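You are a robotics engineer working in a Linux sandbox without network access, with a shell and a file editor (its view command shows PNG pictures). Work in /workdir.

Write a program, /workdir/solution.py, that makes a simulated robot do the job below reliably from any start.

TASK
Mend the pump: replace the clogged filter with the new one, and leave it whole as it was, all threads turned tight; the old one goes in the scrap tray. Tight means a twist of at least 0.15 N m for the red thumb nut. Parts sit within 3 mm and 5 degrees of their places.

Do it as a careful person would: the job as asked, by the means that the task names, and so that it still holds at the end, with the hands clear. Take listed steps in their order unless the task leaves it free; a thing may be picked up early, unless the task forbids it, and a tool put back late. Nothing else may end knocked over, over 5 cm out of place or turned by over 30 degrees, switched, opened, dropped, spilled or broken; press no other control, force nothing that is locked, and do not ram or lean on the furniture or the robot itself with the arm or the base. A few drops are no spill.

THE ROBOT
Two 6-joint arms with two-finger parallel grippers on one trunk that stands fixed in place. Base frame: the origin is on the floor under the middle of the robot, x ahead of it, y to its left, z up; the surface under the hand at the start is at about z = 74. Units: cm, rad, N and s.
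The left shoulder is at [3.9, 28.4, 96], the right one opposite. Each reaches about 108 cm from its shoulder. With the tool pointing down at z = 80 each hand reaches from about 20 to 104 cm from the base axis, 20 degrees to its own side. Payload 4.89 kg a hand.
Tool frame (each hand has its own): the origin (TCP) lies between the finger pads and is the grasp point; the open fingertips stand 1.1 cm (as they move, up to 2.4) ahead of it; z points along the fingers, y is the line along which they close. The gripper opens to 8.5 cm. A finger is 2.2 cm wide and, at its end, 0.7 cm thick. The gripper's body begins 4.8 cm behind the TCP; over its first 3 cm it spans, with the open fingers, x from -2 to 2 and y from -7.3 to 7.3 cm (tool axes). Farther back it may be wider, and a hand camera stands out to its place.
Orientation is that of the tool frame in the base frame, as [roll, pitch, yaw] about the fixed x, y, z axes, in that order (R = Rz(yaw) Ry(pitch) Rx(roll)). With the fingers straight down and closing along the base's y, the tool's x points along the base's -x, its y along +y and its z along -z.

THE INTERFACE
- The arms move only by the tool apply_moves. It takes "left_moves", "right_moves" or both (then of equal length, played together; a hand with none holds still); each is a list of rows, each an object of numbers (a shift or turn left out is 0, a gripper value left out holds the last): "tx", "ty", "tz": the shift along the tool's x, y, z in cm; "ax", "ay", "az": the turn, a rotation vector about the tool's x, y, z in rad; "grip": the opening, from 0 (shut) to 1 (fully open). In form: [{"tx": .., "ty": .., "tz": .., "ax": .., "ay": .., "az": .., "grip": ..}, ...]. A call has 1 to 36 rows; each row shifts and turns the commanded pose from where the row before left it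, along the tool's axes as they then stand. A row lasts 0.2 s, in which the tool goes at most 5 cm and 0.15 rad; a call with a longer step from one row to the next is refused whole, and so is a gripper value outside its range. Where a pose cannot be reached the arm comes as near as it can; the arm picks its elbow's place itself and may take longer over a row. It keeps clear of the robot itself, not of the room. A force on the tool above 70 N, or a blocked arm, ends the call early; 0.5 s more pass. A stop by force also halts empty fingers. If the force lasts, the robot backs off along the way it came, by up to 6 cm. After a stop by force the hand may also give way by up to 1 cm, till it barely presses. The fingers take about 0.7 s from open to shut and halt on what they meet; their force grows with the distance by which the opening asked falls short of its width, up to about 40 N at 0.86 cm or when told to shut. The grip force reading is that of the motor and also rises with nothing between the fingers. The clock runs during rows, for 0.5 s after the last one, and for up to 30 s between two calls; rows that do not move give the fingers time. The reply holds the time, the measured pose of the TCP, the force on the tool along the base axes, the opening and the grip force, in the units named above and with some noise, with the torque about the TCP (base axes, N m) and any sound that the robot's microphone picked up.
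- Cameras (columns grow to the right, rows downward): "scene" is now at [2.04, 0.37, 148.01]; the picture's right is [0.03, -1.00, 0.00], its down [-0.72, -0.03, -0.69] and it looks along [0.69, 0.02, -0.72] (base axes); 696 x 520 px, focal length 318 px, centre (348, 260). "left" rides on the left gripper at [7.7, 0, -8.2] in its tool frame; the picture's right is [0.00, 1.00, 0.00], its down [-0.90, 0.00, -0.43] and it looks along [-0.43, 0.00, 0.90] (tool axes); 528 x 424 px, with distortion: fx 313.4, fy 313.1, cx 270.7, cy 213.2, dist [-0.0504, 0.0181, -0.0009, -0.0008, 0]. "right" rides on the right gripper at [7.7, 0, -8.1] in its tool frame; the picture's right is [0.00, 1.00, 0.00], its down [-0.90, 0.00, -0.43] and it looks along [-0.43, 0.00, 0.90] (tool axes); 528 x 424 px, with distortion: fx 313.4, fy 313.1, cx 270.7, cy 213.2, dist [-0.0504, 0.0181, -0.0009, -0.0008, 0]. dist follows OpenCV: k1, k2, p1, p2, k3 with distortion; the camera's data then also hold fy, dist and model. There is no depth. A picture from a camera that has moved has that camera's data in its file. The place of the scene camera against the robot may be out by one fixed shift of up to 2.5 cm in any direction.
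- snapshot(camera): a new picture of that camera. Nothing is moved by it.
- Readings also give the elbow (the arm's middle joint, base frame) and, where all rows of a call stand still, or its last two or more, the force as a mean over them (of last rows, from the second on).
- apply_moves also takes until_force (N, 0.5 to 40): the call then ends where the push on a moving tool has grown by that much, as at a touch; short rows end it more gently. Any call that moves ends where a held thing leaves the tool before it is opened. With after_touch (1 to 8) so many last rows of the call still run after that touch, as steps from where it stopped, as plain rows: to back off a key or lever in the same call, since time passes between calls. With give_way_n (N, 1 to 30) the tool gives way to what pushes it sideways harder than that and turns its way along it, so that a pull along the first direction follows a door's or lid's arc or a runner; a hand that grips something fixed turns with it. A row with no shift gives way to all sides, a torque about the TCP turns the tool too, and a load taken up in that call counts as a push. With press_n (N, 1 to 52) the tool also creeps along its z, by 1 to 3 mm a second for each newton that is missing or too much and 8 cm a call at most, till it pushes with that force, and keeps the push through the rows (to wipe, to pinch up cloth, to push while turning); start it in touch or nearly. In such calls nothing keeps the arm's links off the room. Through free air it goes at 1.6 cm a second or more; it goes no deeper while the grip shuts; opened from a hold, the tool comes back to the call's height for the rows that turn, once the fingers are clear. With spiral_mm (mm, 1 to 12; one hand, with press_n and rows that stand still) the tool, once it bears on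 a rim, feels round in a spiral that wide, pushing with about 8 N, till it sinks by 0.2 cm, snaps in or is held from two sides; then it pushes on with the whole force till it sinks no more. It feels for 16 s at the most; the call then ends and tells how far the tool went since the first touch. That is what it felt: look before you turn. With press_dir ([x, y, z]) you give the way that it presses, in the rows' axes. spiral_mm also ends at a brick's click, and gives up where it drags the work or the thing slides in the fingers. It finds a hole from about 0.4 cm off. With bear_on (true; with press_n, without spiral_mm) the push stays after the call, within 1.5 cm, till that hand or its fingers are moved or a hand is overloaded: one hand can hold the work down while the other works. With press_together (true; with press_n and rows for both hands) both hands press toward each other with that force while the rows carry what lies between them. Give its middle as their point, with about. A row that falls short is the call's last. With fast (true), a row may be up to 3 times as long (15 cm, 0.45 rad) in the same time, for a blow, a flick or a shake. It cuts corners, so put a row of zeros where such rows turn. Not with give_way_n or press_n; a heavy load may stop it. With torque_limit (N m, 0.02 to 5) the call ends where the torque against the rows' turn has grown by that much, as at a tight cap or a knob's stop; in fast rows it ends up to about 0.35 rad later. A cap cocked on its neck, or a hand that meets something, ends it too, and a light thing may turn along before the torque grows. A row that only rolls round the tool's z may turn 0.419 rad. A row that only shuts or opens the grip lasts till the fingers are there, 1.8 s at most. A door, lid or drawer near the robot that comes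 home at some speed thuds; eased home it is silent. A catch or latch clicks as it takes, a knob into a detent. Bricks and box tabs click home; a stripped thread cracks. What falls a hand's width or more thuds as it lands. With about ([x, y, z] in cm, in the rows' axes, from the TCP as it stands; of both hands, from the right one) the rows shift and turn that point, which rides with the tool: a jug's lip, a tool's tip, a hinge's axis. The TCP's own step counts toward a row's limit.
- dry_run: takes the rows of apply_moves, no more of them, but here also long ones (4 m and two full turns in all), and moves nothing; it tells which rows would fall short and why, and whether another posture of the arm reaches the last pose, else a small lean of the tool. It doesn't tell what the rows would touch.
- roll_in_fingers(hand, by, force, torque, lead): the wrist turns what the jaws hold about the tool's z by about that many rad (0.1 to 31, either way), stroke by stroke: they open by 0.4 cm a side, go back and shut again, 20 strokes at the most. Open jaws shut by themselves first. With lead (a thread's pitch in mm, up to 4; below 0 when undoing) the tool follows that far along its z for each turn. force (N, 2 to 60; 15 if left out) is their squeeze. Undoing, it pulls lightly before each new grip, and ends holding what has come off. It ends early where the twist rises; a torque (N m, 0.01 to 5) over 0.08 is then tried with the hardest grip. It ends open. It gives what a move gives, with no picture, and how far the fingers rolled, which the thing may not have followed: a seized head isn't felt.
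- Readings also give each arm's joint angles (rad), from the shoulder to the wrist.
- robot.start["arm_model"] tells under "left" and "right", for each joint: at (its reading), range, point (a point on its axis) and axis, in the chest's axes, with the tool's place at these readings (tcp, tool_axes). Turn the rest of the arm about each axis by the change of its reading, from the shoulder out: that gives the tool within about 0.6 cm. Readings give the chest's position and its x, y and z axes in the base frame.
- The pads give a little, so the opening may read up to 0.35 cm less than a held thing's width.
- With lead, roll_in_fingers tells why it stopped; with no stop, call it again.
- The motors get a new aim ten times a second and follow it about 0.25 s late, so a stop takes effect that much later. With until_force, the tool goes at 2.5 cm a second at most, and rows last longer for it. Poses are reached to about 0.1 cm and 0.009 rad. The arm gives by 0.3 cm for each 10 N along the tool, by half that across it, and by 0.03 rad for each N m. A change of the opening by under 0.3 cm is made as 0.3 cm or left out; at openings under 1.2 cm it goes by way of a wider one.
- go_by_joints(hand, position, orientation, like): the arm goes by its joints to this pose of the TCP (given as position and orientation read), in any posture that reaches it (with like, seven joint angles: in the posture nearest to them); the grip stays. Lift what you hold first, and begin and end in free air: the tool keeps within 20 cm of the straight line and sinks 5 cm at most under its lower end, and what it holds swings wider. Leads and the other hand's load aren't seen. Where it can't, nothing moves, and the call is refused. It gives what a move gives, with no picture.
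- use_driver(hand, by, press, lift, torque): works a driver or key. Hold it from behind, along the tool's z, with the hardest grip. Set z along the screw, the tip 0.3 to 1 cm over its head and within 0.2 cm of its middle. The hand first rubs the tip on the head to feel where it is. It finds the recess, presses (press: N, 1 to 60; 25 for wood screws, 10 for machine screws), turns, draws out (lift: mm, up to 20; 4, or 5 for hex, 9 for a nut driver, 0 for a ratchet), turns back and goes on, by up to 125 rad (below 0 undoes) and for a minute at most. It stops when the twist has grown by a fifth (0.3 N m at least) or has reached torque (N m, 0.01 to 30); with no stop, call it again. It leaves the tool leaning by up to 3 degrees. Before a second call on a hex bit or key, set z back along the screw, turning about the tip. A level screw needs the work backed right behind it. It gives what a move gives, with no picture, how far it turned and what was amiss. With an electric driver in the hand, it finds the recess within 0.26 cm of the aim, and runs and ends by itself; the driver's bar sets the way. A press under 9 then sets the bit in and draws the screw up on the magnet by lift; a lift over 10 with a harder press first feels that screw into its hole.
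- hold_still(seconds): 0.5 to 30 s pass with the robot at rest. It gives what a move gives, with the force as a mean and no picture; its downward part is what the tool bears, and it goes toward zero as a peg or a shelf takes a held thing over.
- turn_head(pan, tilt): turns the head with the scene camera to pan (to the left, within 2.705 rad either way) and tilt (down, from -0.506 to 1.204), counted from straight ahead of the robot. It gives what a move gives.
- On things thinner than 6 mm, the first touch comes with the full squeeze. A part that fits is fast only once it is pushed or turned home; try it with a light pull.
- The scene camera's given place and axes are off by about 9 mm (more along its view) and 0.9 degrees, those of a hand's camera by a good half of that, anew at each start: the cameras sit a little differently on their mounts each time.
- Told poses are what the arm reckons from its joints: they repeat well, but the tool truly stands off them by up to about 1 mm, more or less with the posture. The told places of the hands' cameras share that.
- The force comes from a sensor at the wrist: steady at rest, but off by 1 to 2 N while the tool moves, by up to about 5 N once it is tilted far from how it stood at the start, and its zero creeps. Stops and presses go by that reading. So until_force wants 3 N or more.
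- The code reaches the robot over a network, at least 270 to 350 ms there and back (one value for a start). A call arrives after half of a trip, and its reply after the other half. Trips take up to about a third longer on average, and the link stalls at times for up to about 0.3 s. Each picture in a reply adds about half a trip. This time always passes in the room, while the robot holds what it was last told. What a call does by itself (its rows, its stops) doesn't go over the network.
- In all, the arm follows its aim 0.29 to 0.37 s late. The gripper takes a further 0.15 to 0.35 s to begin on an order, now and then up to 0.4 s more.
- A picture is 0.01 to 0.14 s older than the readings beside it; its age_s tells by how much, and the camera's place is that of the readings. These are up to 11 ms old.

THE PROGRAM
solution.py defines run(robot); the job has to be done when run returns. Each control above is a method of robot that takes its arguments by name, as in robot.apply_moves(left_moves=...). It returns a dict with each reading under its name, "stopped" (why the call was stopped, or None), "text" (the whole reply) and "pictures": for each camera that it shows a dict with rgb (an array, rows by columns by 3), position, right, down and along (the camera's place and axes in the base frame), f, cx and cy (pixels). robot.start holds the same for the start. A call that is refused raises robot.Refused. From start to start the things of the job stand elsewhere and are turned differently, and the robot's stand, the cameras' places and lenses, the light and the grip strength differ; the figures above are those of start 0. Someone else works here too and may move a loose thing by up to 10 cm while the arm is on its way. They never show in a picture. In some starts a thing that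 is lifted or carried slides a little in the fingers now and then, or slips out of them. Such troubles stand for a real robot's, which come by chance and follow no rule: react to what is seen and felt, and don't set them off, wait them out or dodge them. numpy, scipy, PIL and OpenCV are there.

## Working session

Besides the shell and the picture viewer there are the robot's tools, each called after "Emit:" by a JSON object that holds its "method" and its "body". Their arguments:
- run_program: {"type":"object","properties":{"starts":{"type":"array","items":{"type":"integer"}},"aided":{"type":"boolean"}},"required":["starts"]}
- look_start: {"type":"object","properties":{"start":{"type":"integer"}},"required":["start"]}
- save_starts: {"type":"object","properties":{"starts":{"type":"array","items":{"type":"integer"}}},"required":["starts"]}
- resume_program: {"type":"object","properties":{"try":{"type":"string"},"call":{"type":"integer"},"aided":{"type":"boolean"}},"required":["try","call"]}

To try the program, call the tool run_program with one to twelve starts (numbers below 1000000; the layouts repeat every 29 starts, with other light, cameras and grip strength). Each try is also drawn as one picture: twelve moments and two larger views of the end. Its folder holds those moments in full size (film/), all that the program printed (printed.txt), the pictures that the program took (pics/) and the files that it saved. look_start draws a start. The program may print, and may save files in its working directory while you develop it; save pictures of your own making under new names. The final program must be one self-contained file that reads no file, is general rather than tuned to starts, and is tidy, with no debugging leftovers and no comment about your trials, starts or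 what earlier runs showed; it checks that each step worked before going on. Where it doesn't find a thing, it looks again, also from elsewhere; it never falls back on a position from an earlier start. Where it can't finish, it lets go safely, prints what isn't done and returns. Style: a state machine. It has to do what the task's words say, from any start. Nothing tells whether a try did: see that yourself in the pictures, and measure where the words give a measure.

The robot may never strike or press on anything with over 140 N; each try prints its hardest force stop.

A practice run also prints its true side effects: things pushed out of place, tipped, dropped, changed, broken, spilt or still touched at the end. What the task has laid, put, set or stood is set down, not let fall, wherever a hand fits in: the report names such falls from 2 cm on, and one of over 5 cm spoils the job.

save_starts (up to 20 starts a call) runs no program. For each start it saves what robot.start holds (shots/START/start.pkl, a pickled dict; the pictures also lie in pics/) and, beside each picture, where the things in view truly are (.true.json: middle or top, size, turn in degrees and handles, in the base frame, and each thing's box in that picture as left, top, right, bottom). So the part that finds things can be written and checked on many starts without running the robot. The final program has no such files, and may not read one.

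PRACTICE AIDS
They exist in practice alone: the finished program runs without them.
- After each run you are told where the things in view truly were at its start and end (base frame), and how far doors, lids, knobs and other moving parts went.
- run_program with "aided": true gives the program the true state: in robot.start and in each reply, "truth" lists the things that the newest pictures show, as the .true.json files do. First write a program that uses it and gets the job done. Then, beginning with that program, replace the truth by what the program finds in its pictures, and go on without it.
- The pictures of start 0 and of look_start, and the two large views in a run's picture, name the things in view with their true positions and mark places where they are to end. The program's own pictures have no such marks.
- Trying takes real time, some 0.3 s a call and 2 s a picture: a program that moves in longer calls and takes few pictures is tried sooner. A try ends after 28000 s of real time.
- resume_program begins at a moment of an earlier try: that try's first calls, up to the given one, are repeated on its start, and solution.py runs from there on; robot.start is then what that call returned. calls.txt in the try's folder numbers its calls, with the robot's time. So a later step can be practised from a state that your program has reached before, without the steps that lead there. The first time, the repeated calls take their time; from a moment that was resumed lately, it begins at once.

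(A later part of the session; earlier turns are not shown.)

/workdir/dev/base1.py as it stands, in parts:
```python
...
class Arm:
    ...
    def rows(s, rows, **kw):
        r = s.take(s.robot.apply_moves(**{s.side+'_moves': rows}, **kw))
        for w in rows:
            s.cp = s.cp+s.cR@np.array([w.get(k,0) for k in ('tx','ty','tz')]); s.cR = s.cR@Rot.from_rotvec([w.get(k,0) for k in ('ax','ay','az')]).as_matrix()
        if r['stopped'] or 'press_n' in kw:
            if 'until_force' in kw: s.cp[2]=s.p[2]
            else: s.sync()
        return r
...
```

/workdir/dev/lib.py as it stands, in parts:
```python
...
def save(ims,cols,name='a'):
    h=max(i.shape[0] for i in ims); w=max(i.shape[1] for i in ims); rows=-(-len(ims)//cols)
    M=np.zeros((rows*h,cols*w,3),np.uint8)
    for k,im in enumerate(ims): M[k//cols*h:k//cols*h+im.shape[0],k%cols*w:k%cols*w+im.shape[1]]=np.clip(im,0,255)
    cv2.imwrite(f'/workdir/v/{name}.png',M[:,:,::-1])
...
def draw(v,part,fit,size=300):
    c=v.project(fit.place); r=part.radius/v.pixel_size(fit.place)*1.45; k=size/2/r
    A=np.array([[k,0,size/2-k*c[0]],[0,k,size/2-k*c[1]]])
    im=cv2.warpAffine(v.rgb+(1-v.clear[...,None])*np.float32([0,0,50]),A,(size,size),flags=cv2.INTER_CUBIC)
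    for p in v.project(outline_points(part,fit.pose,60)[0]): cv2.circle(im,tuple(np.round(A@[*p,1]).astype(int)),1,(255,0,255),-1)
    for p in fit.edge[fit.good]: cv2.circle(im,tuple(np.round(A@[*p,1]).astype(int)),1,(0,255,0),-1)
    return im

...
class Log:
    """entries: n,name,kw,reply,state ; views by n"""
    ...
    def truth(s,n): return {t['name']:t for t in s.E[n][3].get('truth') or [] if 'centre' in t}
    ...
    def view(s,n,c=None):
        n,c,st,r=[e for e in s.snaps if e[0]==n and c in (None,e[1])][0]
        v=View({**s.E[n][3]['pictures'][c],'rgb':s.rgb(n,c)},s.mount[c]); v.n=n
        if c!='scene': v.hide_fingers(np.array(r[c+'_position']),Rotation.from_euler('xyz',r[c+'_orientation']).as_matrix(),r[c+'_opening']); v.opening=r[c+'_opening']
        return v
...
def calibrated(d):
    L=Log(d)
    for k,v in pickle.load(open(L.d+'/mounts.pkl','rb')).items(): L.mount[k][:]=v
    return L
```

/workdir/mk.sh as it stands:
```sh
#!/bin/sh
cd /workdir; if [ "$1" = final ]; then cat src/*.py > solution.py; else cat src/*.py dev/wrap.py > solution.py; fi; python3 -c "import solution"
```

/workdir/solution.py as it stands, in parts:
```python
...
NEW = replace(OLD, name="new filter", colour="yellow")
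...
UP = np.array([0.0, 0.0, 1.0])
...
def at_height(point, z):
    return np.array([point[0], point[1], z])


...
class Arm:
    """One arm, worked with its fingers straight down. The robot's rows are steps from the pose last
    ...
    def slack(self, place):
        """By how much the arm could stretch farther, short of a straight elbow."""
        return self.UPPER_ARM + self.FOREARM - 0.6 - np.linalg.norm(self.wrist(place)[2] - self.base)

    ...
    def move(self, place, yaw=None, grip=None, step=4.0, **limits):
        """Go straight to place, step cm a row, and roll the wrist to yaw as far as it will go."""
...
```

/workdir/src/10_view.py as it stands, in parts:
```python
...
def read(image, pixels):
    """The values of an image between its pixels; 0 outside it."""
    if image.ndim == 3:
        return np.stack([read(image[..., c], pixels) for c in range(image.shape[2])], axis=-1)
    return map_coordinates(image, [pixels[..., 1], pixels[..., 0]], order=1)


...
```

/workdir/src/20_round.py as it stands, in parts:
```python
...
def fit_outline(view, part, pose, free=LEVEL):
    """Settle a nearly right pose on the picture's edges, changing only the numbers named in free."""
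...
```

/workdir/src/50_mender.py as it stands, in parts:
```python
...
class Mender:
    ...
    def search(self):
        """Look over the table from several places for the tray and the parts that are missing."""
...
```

```bash
cd /workdir && cat > dev/t7.py <<'E'
exec(open('/workdir/dev/lib.py').read())
for d in sum([sorted(glob.glob(f'/workdir/runs/{a}')) for a in sys.argv[1:]],[]):
    L=Log(d); print('---',d[-12:]); cnt=0
    for i,(n,name,kw,r,st) in enumerate(L.E):
        if name!='apply_moves' or 'filter' not in st: continue
        h='left' if 'left_moves' in kw else 'right'; rows=kw[h+'_moves']
        if 'grip' in rows[0] and rows[0]['grip']*8.5<4.7 and cnt<4:
            cnt+=1; s=f'{n} {st[-14:]} g{rows[0]["grip"]*8.5:.2f}: '
            for n2,nm,k2,r2,st2 in L.E[i:i+9]:
                if nm=='apply_moves':
                    s+=f"[{r2[h+'_opening']} {r2[h+'_gripper_force']} z{r2[h+'_position'][2]:.0f}{' STOP' if r2['stopped'] and 'left the' in r2['stopped'] else ''}]"
                    if r2[h+'_opening']>5: break
            print(s)
E
python3 dev/t7.py '012*' '013*'
```

```text
--- s/012_start1
132 clogged filter g3.65: [3.6 7.2 z85][3.82 4.4 z92][3.82 4.0 z92][3.82 4.3 z83][3.82 3.4 z78][3.82 4.4 z92]
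--- s/012_start9
119 clogged filter g3.65: [3.79 4.4 z85][6.43 0.0 z85]
129 clogged filter g3.65: [3.79 3.6 z85][6.48 0.1 z84]
139 clogged filter g3.65: [3.79 3.9 z85][6.48 0.0 z84]
149 clogged filter g3.65: [3.77 3.8 z84][6.43 0.1 z84]
--- s/013_start1
106 clogged filter g3.65: [3.82 4.4 z85][3.82 4.0 z92][3.82 4.6 z92][3.82 3.8 z81][3.82 4.4 z78][3.82 4.0 z78][3.82 4.3 z78]
124 tch:new filter g3.65: [4.61 0.0 z78 STOP][3.71 2.2 z92][3.74 2.4 z92][3.71 2.4 z92][3.71 2.3 z90][3.71 2.1 z90][3.71 1.9 z90]
--- /013_start17
106 clogged filter g3.65: [4.31 23.3 z84 STOP][3.4 0.1 z92 STOP][3.72 0.0 z92][3.72 0.1 z92][3.72 0.1 z81][3.72 0.2 z78][3.72 0.6 z78]
--- s/013_start2
107 clogged filter g3.65: [3.4 16.4 z85][4.16 10.4 z85 STOP][3.84 1.6 z92 STOP][3.6 0.0 z92][8.52 0.0 z92]
118 clogged filter g3.65: [3.84 4.8 z85][3.76 3.7 z92][3.76 4.0 z92][3.76 4.0 z81][3.8 4.6 z78][3.8 4.9 z78][6.44 0.0 z78]
156 tch:new filter g3.65: [3.52 3.9 z77][3.52 2.6 z92][3.52 2.5 z92][3.52 2.7 z80][3.52 2.8 z77][3.52 3.3 z77][6.48 0.0 z77]
203 tch:new filter g3.65: [4.2 12.9 z78 STOP][3.72 0.1 z88 STOP][3.68 0.0 z92][8.48 0.0 z92]
--- /013_start20
104 clogged filter g3.65: [3.72 3.9 z85][3.72 4.5 z92][3.72 4.4 z92][3.72 4.0 z81][3.72 4.6 z78][3.72 4.3 z78][6.47 0.0 z78]
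121 tch:new filter g3.65: [3.76 2.7 z78][3.76 2.4 z92][3.76 2.9 z92][3.76 2.8 z92][3.76 2.5 z90][3.76 3.1 z85][3.76 2.9 z85]
--- s/013_start3
106 clogged filter g3.65: [3.84 4.3 z85][3.84 3.9 z92][3.84 4.1 z92][3.84 4.2 z81][3.84 4.1 z78][3.84 3.8 z78][6.38 0.1 z78]
123 tch:new filter g3.65: [3.72 2.6 z78][3.72 2.5 z92][3.72 2.0 z92][3.72 1.6 z92][3.72 2.0 z90][3.72 1.4 z90][3.72 2.4 z85]
--- s/013_start4
105 clogged filter g3.65: [4.32 20.4 z85 STOP][3.77 4.0 z92][3.77 4.2 z92][3.77 4.0 z81][3.79 4.6 z78][3.79 4.4 z78][6.43 0.0 z78]
122 tch:new filter g3.65: [3.72 3.0 z78][3.72 2.1 z92][3.72 2.1 z92][3.72 2.1 z92][3.72 2.2 z90][3.72 2.5 z90][3.72 2.7 z85]
--- /013_start57
107 clogged filter g3.65: [3.72 3.4 z85][3.75 4.3 z92][3.75 4.8 z92][3.75 4.4 z81][3.75 3.8 z78][3.75 4.0 z78][6.45 0.1 z78]
133 tch:new filter g3.65: [3.72 2.8 z78][3.72 2.1 z92][3.72 2.5 z92][3.72 2.8 z92][3.72 3.2 z90][3.72 2.7 z90][3.72 2.3 z85]
--- s/013_start9
107 clogged filter g3.65: [3.79 4.5 z85][3.79 4.5 z92][3.79 4.3 z92][3.79 4.1 z81][3.79 4.2 z78][3.79 3.9 z78][6.48 0.0 z78]
126 tch:new filter g3.65: [3.72 2.9 z77][3.72 2.2 z92][8.52 0.1 z92]
153 tch:new filter g3.65: [3.77 3.5 z77][3.72 1.8 z92][8.52 0.0 z92]
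```

```bash
cd /workdir && cat > exp/soft.py <<'E'

def run(robot):
    T = {t['name']: t for t in robot.start['truth'] if 'centre' in t}
    for c in ('scene', 'left', 'right'):
        T.update({t['name']: t for t in robot.snapshot(camera=c)['truth'] if 'centre' in t})
    p = np.array(T['new filter']['centre']) + 1.1 * UP
    arms = [Arm(robot, s) for s in ('left', 'right')]
    arm = max(arms, key=lambda a: a.slack(p))
    for a in arms:
        if a is not arm: a.move(np.array([50.0, 42.0 * a.sign, 109]), 0.0)
    arm.move(at_height(p, 100), 0.0, NEW.opening)
    arm.move(p + NEW.grip_height * UP)
    def go(gs, extra=0):
        rows = [{'grip': g / 8.5} for g in gs] + [{'tx': 0}] * extra
        r = robot.apply_moves(**{arm.side + '_moves': rows})
        return f"{r[arm.side+'_opening']:.2f}/{r[arm.side+'_gripper_force']:.1f}" + ('S' if r['stopped'] else ''), r['time_s']
    with open('out.txt', 'w') as f:
        for name, gs in (('1.1', [3.65]), ('.6', [4.15]), ('ramp.7', [5.0, 4.65, 4.35, 4.05]), ('ramp1.1', [5.0, 4.6, 4.3, 4.0, 3.65])):
            out = []
            for k in range(5):
                _, t0 = go([6.4]); a, t1 = go(gs); out.append(a)
            print(name, *out, f'{t1-t0:.1f}s', file=f, flush=True)
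    go([6.4])
E
cat src/00* src/10* src/40* exp/soft.py > solution.py && python3 -c "import solution"
```

```text
(no output)
```

Emit:
{"method": "run_program", "body": {"starts": [2,17,4,1], "aided": true}}

```text
start 2: the program ran to its end; ended at 93 s after 47 calls; force stops 0; side effects: none; picture: runs/014_start2/film.png
truly, at the start (base frame, cm): intake plate middle [70.5, -2.0, 81.5], turned 90.0 degrees; new filter middle [58.9, -13.1, 76.0], turned -57.0 degrees; strainer cage middle [70.5, -2.0, 83.7], turned 90.0 degrees; red thumb nut middle [70.5, -2.0, 86.3], turned 90.0 degrees; clogged filter middle [70.5, -2.0, 83.0], turned 90.0 degrees; scrap tray top [64.5, 18.5, 75.3], turned 90.0 degrees; pump leaflet middle [42.5, 3.9, 87.3], turned 93.0 degrees; scrap tray middle [64.5, 18.5, 76.0], turned 90.0 degrees; pump head middle [70.5, -0.6, 80.8], turned 90.0 degrees; pump board middle [70.5, -2.0, 75.8], turned 90.0 degrees
truly, at the end (base frame, cm): intake plate middle [70.5, -2.0, 81.5], turned 90.0 degrees; new filter middle [58.7, -13.1, 76.0], turned -51.0 degrees; strainer cage middle [70.5, -2.0, 83.7], turned 90.0 degrees; red thumb nut middle [70.5, -2.0, 86.3], turned 90.0 degrees; clogged filter middle [70.5, -2.0, 83.0], turned 90.0 degrees; scrap tray top [64.5, 18.5, 75.3], turned 90.0 degrees; pump head middle [70.5, -0.5, 80.8], turned 90.0 degrees; pump board middle [70.5, -2.0, 75.8], turned 90.0 degrees; pump leaflet middle [42.5, 3.9, 87.3], turned 93.0 degrees; folded blue t-shirt middle [39.4, -12.3, 57.5], turned 179.0 degrees; clothes tray middle [39.4, -12.2, 57.2], turned 90.0 degrees; scrap tray middle [64.5, 18.5, 76.0], turned 90.0 degrees; yellow t-shirt middle [70.0, 53.1, 74.2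], its own corners (two of the hem, then the upper outer ends) [[53.3, 30.0, 74.2], [86.6, 30.0, 74.2], [95.2, 64.6, 74.3], [44.8, 64.6, 74.3]], the middle of its top edge [70.0, 73.4, 74.2], 100% lying open

start 17: the program ran to its end; ended at 95 s after 47 calls; force stops 0; side effects: none; picture: runs/014_start17/film.png
truly, at the start (base frame, cm): intake plate middle [75.5, -7.0, 81.5], turned 90.0 degrees; new filter middle [66.3, -36.3, 75.7], turned -105.0 degrees; metal screen middle [75.5, -7.0, 84.7], turned 90.0 degrees; strainer cage middle [75.5, -7.0, 83.7], turned 90.0 degrees; red thumb nut middle [75.5, -7.0, 86.3], turned 90.0 degrees; clogged filter middle [75.5, -7.0, 83.0], turned 90.0 degrees; scrap tray top [69.5, 13.5, 75.3], turned 90.0 degrees; scrap tray middle [69.5, 13.5, 76.0], turned 90.0 degrees; pump leaflet middle [46.5, -9.8, 87.3], turned 102.0 degrees; pump head middle [75.5, -5.6, 80.8], turned 90.0 degrees; pump board middle [75.5, -7.0, 75.8], turned 90.0 degrees
truly, at the end (base frame, cm): intake plate middle [75.5, -7.0, 81.5], turned 90.0 degrees; new filter middle [65.9, -36.2, 75.7], turned -103.0 degrees; strainer cage middle [75.5, -7.0, 83.7], turned 90.0 degrees; red thumb nut middle [75.5, -7.0, 86.3], turned 90.0 degrees; clogged filter middle [75.5, -7.0, 83.0], turned 90.0 degrees; scrap tray top [69.5, 13.5, 75.3], turned 90.0 degrees; pump head middle [75.5, -5.5, 80.8], turned 90.0 degrees; pump board middle [75.5, -7.0, 75.8], turned 90.0 degrees; pump leaflet middle [46.5, -9.8, 87.3], turned 102.0 degrees; folded green t-shirt middle [44.1, -17.5, 59.6], turned -179.0 degrees; folded blue t-shirt middle [44.4, -17.3, 57.5], turned 179.0 degrees; clothes tray middle [44.4, -17.2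, 57.2], turned 90.0 degrees; yellow t-shirt middle [75.0, 48.1, 74.2], its own corners (two of the hem, then the upper outer ends) [[58.3, 25.0, 74.2], [91.6, 25.0, 74.2], [100.2, 59.6, 74.3], [49.8, 59.6, 74.3]], the middle of its top edge [75.0, 68.4, 74.2], 100% lying open

start 4: the program ran to its end; ended at 92 s after 47 calls; force stops 0; side effects: none; picture: runs/014_start4/film.png
truly, at the start (base frame, cm): intake plate middle [75.5, -2.0, 81.5], turned 90.0 degrees; new filter middle [70.7, -16.9, 76.0], turned 1.0 degrees; strainer cage middle [75.5, -2.0, 83.7], turned 90.0 degrees; red thumb nut middle [75.5, -2.0, 86.3], turned 90.0 degrees; clogged filter middle [75.5, -2.0, 83.0], turned 90.0 degrees; scrap tray top [69.5, 18.5, 75.3], turned 90.0 degrees; scrap tray middle [69.5, 18.5, 76.0], turned 90.0 degrees; pump leaflet middle [45.2, 1.3, 87.3], turned 90.0 degrees; pump head middle [75.5, -0.6, 80.8], turned 90.0 degrees; pump board middle [75.5, -2.0, 75.8], turned 90.0 degrees; yellow t-shirt middle [75.0, 53.1, 74.2], its own corners (two of the hem, then the upper outer ends) [[58.3, 30.0, 74.2], [91.6, 30.0, 74.2], [100.2, 64.6, 74.3], [49.8, 64.6, 74.3]], the middle of its top edge [75.0, 73.4, 74.2], 100% lying open; folded green t-shirt middle [44.1, -12.5, 59.6], turned -179.0 degrees
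truly, at the end (base frame, cm): intake plate middle [75.5, -2.0, 81.5], turned 90.0 degrees; new filter middle [70.6, -16.9, 76.0], turned 0.0 degrees; strainer cage middle [75.5, -2.0, 83.7], turned 90.0 degrees; red thumb nut middle [75.5, -2.0, 86.3], turned 90.0 degrees; clogged filter middle [75.5, -2.0, 83.0], turned 90.0 degrees; scrap tray top [69.5, 18.5, 75.3], turned 90.0 degrees; pump head middle [75.5, -0.5, 80.8], turned 90.0 degrees; pump board middle [75.5, -2.0, 75.8], turned 90.0 degrees; pump leaflet middle [45.2, 1.3, 87.3], turned 90.0 degrees; folded green t-shirt middle [44.1, -12.5, 59.6], turned -179.0 degrees; folded blue t-shirt middle [44.4, -12.3, 57.5], turned 179.0 degrees; clothes tray middle [44.4, -12.2, 57.2], turned 90.0 degrees; scrap tray middle [69.5, 18.5, 76.0], turned 90.0 degrees; yellow t-shirt middle [75.0, 53.1, 74.2], its own corners (two of the hem, then the upper outer ends) [[58.3, 30.0, 74.2], [91.6, 30.0, 74.2], [100.2, 64.6, 74.3], [49.8, 64.6, 74.3]], the middle of its top edge [75.0, 73.4, 74.2], 100% lying open

start 1: the program ran to its end; ended at 94 s after 47 calls; force stops 0; side effects: none; picture: runs/014_start1/film.png
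truly, at the start (base frame, cm): intake plate middle [70.5, -7.0, 81.5], turned 90.0 degrees; new filter middle [68.2, -26.8, 76.0], turned -150.0 degrees; strainer cage middle [70.5, -7.0, 83.7], turned 90.0 degrees; red thumb nut middle [70.5, -7.0, 86.3], turned 90.0 degrees; clogged filter middle [70.5, -7.0, 83.0], turned 90.0 degrees; scrap tray top [64.5, 13.5, 75.3], turned 90.0 degrees; scrap tray middle [64.5, 13.5, 76.0], turned 90.0 degrees; pump leaflet middle [42.7, -8.8, 87.3], turned 89.0 degrees; pump head middle [70.5, -5.6, 80.8], turned 90.0 degrees; pump board middle [70.5, -7.0, 75.8], turned 90.0 degrees
truly, at the end (base frame, cm): intake plate middle [70.5, -7.0, 81.5], turned 90.0 degrees; new filter middle [68.1, -26.7, 76.0], turned -154.0 degrees; strainer cage middle [70.5, -7.0, 83.7], turned 90.0 degrees; red thumb nut middle [70.5, -7.0, 86.3], turned 90.0 degrees; clogged filter middle [70.5, -7.0, 83.0], turned 90.0 degrees; scrap tray top [64.5, 13.5, 75.3], turned 90.0 degrees; pump head middle [70.5, -5.5, 80.8], turned 90.0 degrees; pump board middle [70.5, -7.0, 75.8], turned 90.0 degrees; pump leaflet middle [42.7, -8.8, 87.3], turned 89.0 degrees; folded blue t-shirt middle [39.4, -17.3, 57.5], turned 179.0 degrees; clothes tray middle [39.4, -17.2, 57.2], turned 90.0 degrees; scrap tray middle [64.5, 13.5, 76.0], turned 90.0 degrees; yellow t-shirt middle [70.0, 48.1, 74.2], its own corners (two of the hem, then the upper outer ends) [[53.3, 25.0, 74.2], [86.6, 25.0, 74.2], [95.2, 59.6, 74.3], [44.8, 59.6, 74.3]], the middle of its top edge [70.0, 68.4, 74.2], 100% lying open
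```

```bash
cd /workdir && tail -n 5 runs/014*/out.txt; ./mk.sh
```

```text
==> runs/014_start1/out.txt <==
1.1 3.71/2.8 3.71/1.8 3.71/2.3 3.67/2.8 3.64/1.8 2.5s
.6 4.21/1.9 4.25/2.1 4.10/2.3 4.21/1.8 4.07/1.7 1.9s
ramp.7 3.96/2.3 3.92/2.6 4.93/1.7S 4.03/2.3 3.92/1.7 2.2s
ramp1.1 3.56/3.1 3.82/7.7S 3.53/3.5 3.74/2.6 3.64/2.0 3.1s

==> runs/014_start17/out.txt <==
1.1 3.72/3.9 3.72/3.7 3.72/3.8 3.76/4.0 3.72/4.2 1.6s
.6 4.81/11.0S 4.20/2.7 4.20/1.9 3.40/8.6 4.20/2.4 1.7s
ramp.7 4.05/2.6 4.05/2.5 4.12/2.8 4.05/3.7 4.05/3.0 2.3s
ramp1.1 3.65/4.6 3.72/3.5 3.69/4.2 3.69/3.9 3.72/4.0 3.3s

==> runs/014_start2/out.txt <==
1.1 3.76/4.1 3.72/2.7 4.56/0.6S 3.52/3.1 3.56/4.3 1.6s
.6 4.44/1.9S 4.28/2.5S 4.24/2.0S 4.20/2.2 4.36/2.3S 2.4s
ramp.7 3.88/2.3 4.20/5.3S 4.16/3.6S 4.16/3.1S 3.92/2.4 3.0s
ramp1.1 3.48/3.1 3.72/2.7 3.68/2.8 3.56/0.1 3.64/5.4 3.8s

==> runs/014_start4/out.txt <==
1.1 3.72/1.9 4.08/16.6S 3.72/2.4 3.67/2.0 3.72/2.1 2.7s
.6 4.25/2.0 5.16/0.1S 3.60/15.3 4.20/1.8 3.89/2.0S 2.1s
ramp.7 4.01/2.5 4.03/1.5 4.01/2.7 4.03/1.3 4.03/2.7 2.3s
ramp1.1 3.65/2.4 3.72/2.8 3.65/2.7 3.65/2.4 3.65/2.4 3.3s
```

```bash
cd /workdir
python3 dev/events.py '013*' | cut -c1-150
```

```text
--- 013_start1
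#62 carry:thumb nut inhand [-0.03 -0.09  0.32] tilt 0
#93 park:metal screen STOP in row 5 (right hand): the held thing left the tool; t z91.88 op0.97
#93 park:metal screen heard: thud
#124 fetch:new filter STOP in row 1 (right hand): the held thing left the tool; t z77.56 op4.61
--- 013_start17
#106 fetch:clogged filter STOP in row 1 (right hand): the held thing left the tool; t z84.45 op4.31
#107 carry:clogged filter STOP in row 8 (right hand): the held thing left the tool; t z91.77 op3.4
--- 013_start2
#66 park:thumb nut inhand [0.   0.09 0.37] tilt 0
#108 carry:clogged filter STOP in row 1 (right hand): the held thing left the tool; t z85.21 op4.16
#109 carry:clogged filter STOP in row 7 (right hand): the held thing left the tool; t z91.79 op3.84
#158 carry:new filter inhand [ 0.49 -0.01 -0.52] tilt 0
#203 fetch:new filter STOP in row 1 (right hand): the held thing left the tool; t z77.54 op4.2
#204 carry:new filter STOP in row 4 (right hand): the held thing left the tool; t z88.28 op3.72
--- 013_start20
#61 carry:thumb nut inhand [-0.08  0.03  0.31] tilt 0
--- 013_start3
#63 carry:thumb nut inhand [ 0.03 -0.    0.33] tilt 0
#180-181 fetch:thumb nut MOVED red thumb nut [60.5, -11.0, 75.6]->[61.3, -16.6, 75.6]
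--- 013_start4
#105 fetch:clogged filter STOP in row 1 (right hand): the held thing left the tool; t z84.54 op4.32
--- 013_start57
#109 carry:clogged filter inhand [-0.    0.31  0.08] tilt 0
#121-122 fetch:new filter MOVED new filter [84.5, 10.2, 76.0]->[84.0, 12.2, 76.0]
#122-123 fetch:new filter MOVED new filter [84.0, 12.2, 76.0]->[83.1, 15.6, 76.0]
--- 013_start9
#60 carry:thumb nut inhand [-0.   -0.05  0.28] tilt 0
#129 lost:new filter heard: thud
#156 lost:new filter heard: thud
```

```bash
cd /workdir && grep -n "new filter" runs/013_start2/trace.txt | grep sight | cut -c1-170 | head -24
```

```text
5:#23 40s    sight ((view,view,view),new filter,[70.51 -1.97 74.81],45) -> <[ 58.98 -13.12  77.01   0.     0.  ] s0.94 v1.00 c1.00>
84:#130 238s    sight ((view),new filter,[ 58.98 -13.12  77.01],12.00) -> <[ 58.96 -13.09  77.01   0.     0.  ] s0.64 v1.00 c1.00>
85:#132 240s    sight ((view),new filter,[ 58.96 -13.09  77.01],1.00) -> None
87:#135 246s    sight ((view),new filter,[70.51 -1.97 74.81],50) -> <[ 59.07 -13.1   77.01   0.     0.  ] s0.90 v0.85 c1.00>
91:#137 251s    sight ((view),new filter,[ 59.07 -13.1   77.01],12.00) -> <[ 58.97 -13.07  77.01   0.     0.  ] s0.65 v1.00 c1.00>
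92:#139 253s    sight ((view),new filter,[ 58.97 -13.07  77.01],1.00) -> None
94:#142 259s    sight ((view),new filter,[70.51 -1.97 74.81],50) -> <[ 59.07 -13.09  77.01   0.     0.  ] s0.91 v0.85 c1.00>
98:#144 264s    sight ((view),new filter,[ 59.07 -13.09  77.01],12.00) -> <[ 58.95 -13.07  77.01   0.     0.  ] s0.71 v1.00 c1.00>
99:#146 266s    sight ((view),new filter,[ 58.95 -13.07  77.01],1.00) -> None
101:#149 272s    sight ((view),new filter,[70.51 -1.97 74.81],50) -> <[ 59.1  -13.08  77.01   0.     0.  ] s0.90 v0.85 c1.00>
105:#151 276s    sight ((view),new filter,[ 59.1  -13.08  77.01],12.00) -> <[ 58.97 -13.07  77.01   0.     0.  ] s0.64 v1.00 c1.00>
106:#153 279s    sight ((view),new filter,[ 58.97 -13.07  77.01],1.00) -> <[ 58.44 -12.76  76.6    0.01   0.12] s0.64 v1.00 c1.00>
114:#166 300s    sight ((view),new filter,[ 65.07 -17.12  77.23],2.00) -> <[ 64.96 -17.12  77.01   0.     0.  ] s0.75 v1.00 c1.00>
118:#168 304s    sight ((view),new filter,[ 64.96 -17.12  77.01],12.00) -> <[ 64.94 -17.1   77.01   0.     0.  ] s0.59 v1.00 c1.00>
119:#170 306s    sight ((view),new filter,[ 64.94 -17.1   77.01],1.00) -> None
121:#173 311s    sight ((view),new filter,[70.51 -1.97 74.81],50) -> None
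122:#175 314s    sight ((view),new filter,[70.51 -1.97 74.81],50) -> <[ 65.04 -17.12  77.01   0.     0.  ] s0.90 v1.00 c1.00>
126:#177 319s    sight ((view),new filter,[ 65.04 -17.12  77.01],12.00) -> <[ 64.95 -17.12  77.01   0.     0.  ] s0.61 v1.00 c1.00>
127:#179 321s    sight ((view),new filter,[ 64.95 -17.12  77.01],1.00) -> None
129:#182 326s    sight ((view),new filter,[70.51 -1.97 74.81],50) -> <[ 65.05 -17.04  77.01   0.     0.  ] s0.81 v1.00 c1.00>
133:#184 329s    sight ((view),new filter,[ 65.05 -17.04  77.01],12.00) -> <[ 64.93 -17.04  77.01   0.     0.  ] s0.64 v1.00 c1.00>
134:#186 332s    sight ((view),new filter,[ 64.93 -17.04  77.01],1.00) -> None
136:#189 336s    sight ((view),new filter,[70.51 -1.97 74.81],50) -> <[ 65.14 -17.11  77.01   0.     0.  ] s0.82 v1.00 c1.00>
140:#191 340s    sight ((view),new filter,[ 65.14 -17.11  77.01],12.00) -> <[ 64.94 -17.1   77.01   0.     0.  ] s0.62 v1.00 c1.00>
```

```bash
cd /workdir && cat > /tmp/a.py <<'E'
exec(open('/workdir/dev/lib.py').read())
ims=[]
for run,ns in (('013_start2',(130,132,168,170)),('013_start9',(128,155))):
    L=calibrated(run)
    for n in ns:
        v=L.view(n); t=L.truth(n)['new filter']
        f=fit_outline(v,NEW,[*(np.array(t['centre'])+[0,0,1.01]),0,0,0]); print(n,f.support,f.in_view,f.colour)
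        ims.append(draw(v,NEW,f,330))
save(ims,3)
E
python3 /tmp/a.py
```

```text
130 0.6394849785407726 1.0 1.0
132 0.5154185022026432 1.0 1.0
168 0.6774193548387096 1.0 1.0
170 0.5088495575221239 1.0 1.0
128 0.4859154929577465 0.7282051282051282 0.2727196
155 0.55 0.7291666666666666 0.2139365
```

View /workdir/v/a.png

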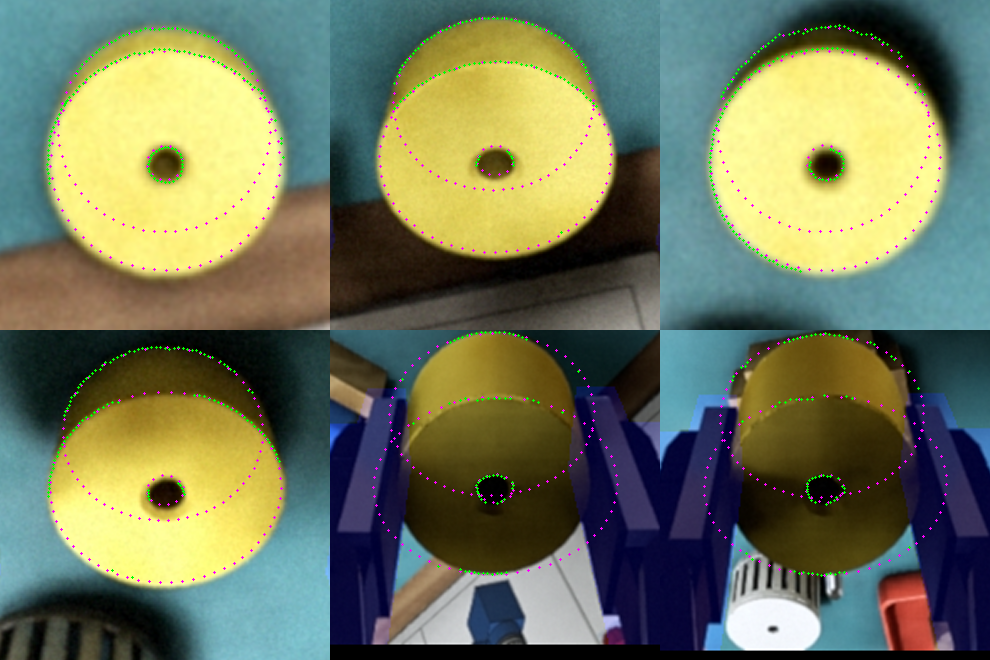

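```bash
cd /workdir
cp -r src dev/src_v1
python3 - <<'E'
import glob,re,collections
D=collections.defaultdict(list)
for f in sorted(glob.glob('/workdir/runs/013*/trace.txt')):
    for l in open(f):
        if '==' in l: st=l.split('== ')[1].strip()
        elif ' note ' in l and st.startswith(('fetch','seat')):
            m=re.search(r's(\S+) v(\S+) c(\S+)>',l); D[st].append('/'.join(x[1:] if x[0]=='0' else '1' for x in m.groups()) if m else 'None')
for k,v in D.items(): print(k,*v)
E
```

```text
fetch:strainer cage .98/1/1 .98/1/1 None None .92/1/1 .73/1/1 None .82/1/1
fetch:metal screen .76/.78/1 .71/.81/1 .67/.81/1 .71/.79/1 .80/.79/1 .72/.80/1 .80/.82/1 .76/.83/1
fetch:clogged filter .94/1/.94 .95/1/.94 .60/1/.93 .58/1/.93 .87/1/.90 .95/1/.92 .94/1/.93 .89/1/.94 .95/1/.93
seat:new filter .97/1/.97 .78/1/.94 .93/1/.97 .77/1/.95 .63/1/.96
seat:metal screen .72/.83/1 .79/.82/1 .73/.82/1 .64/.81/1
seat:strainer cage .73/1/1 .94/1/1 .73/1/1 None
```

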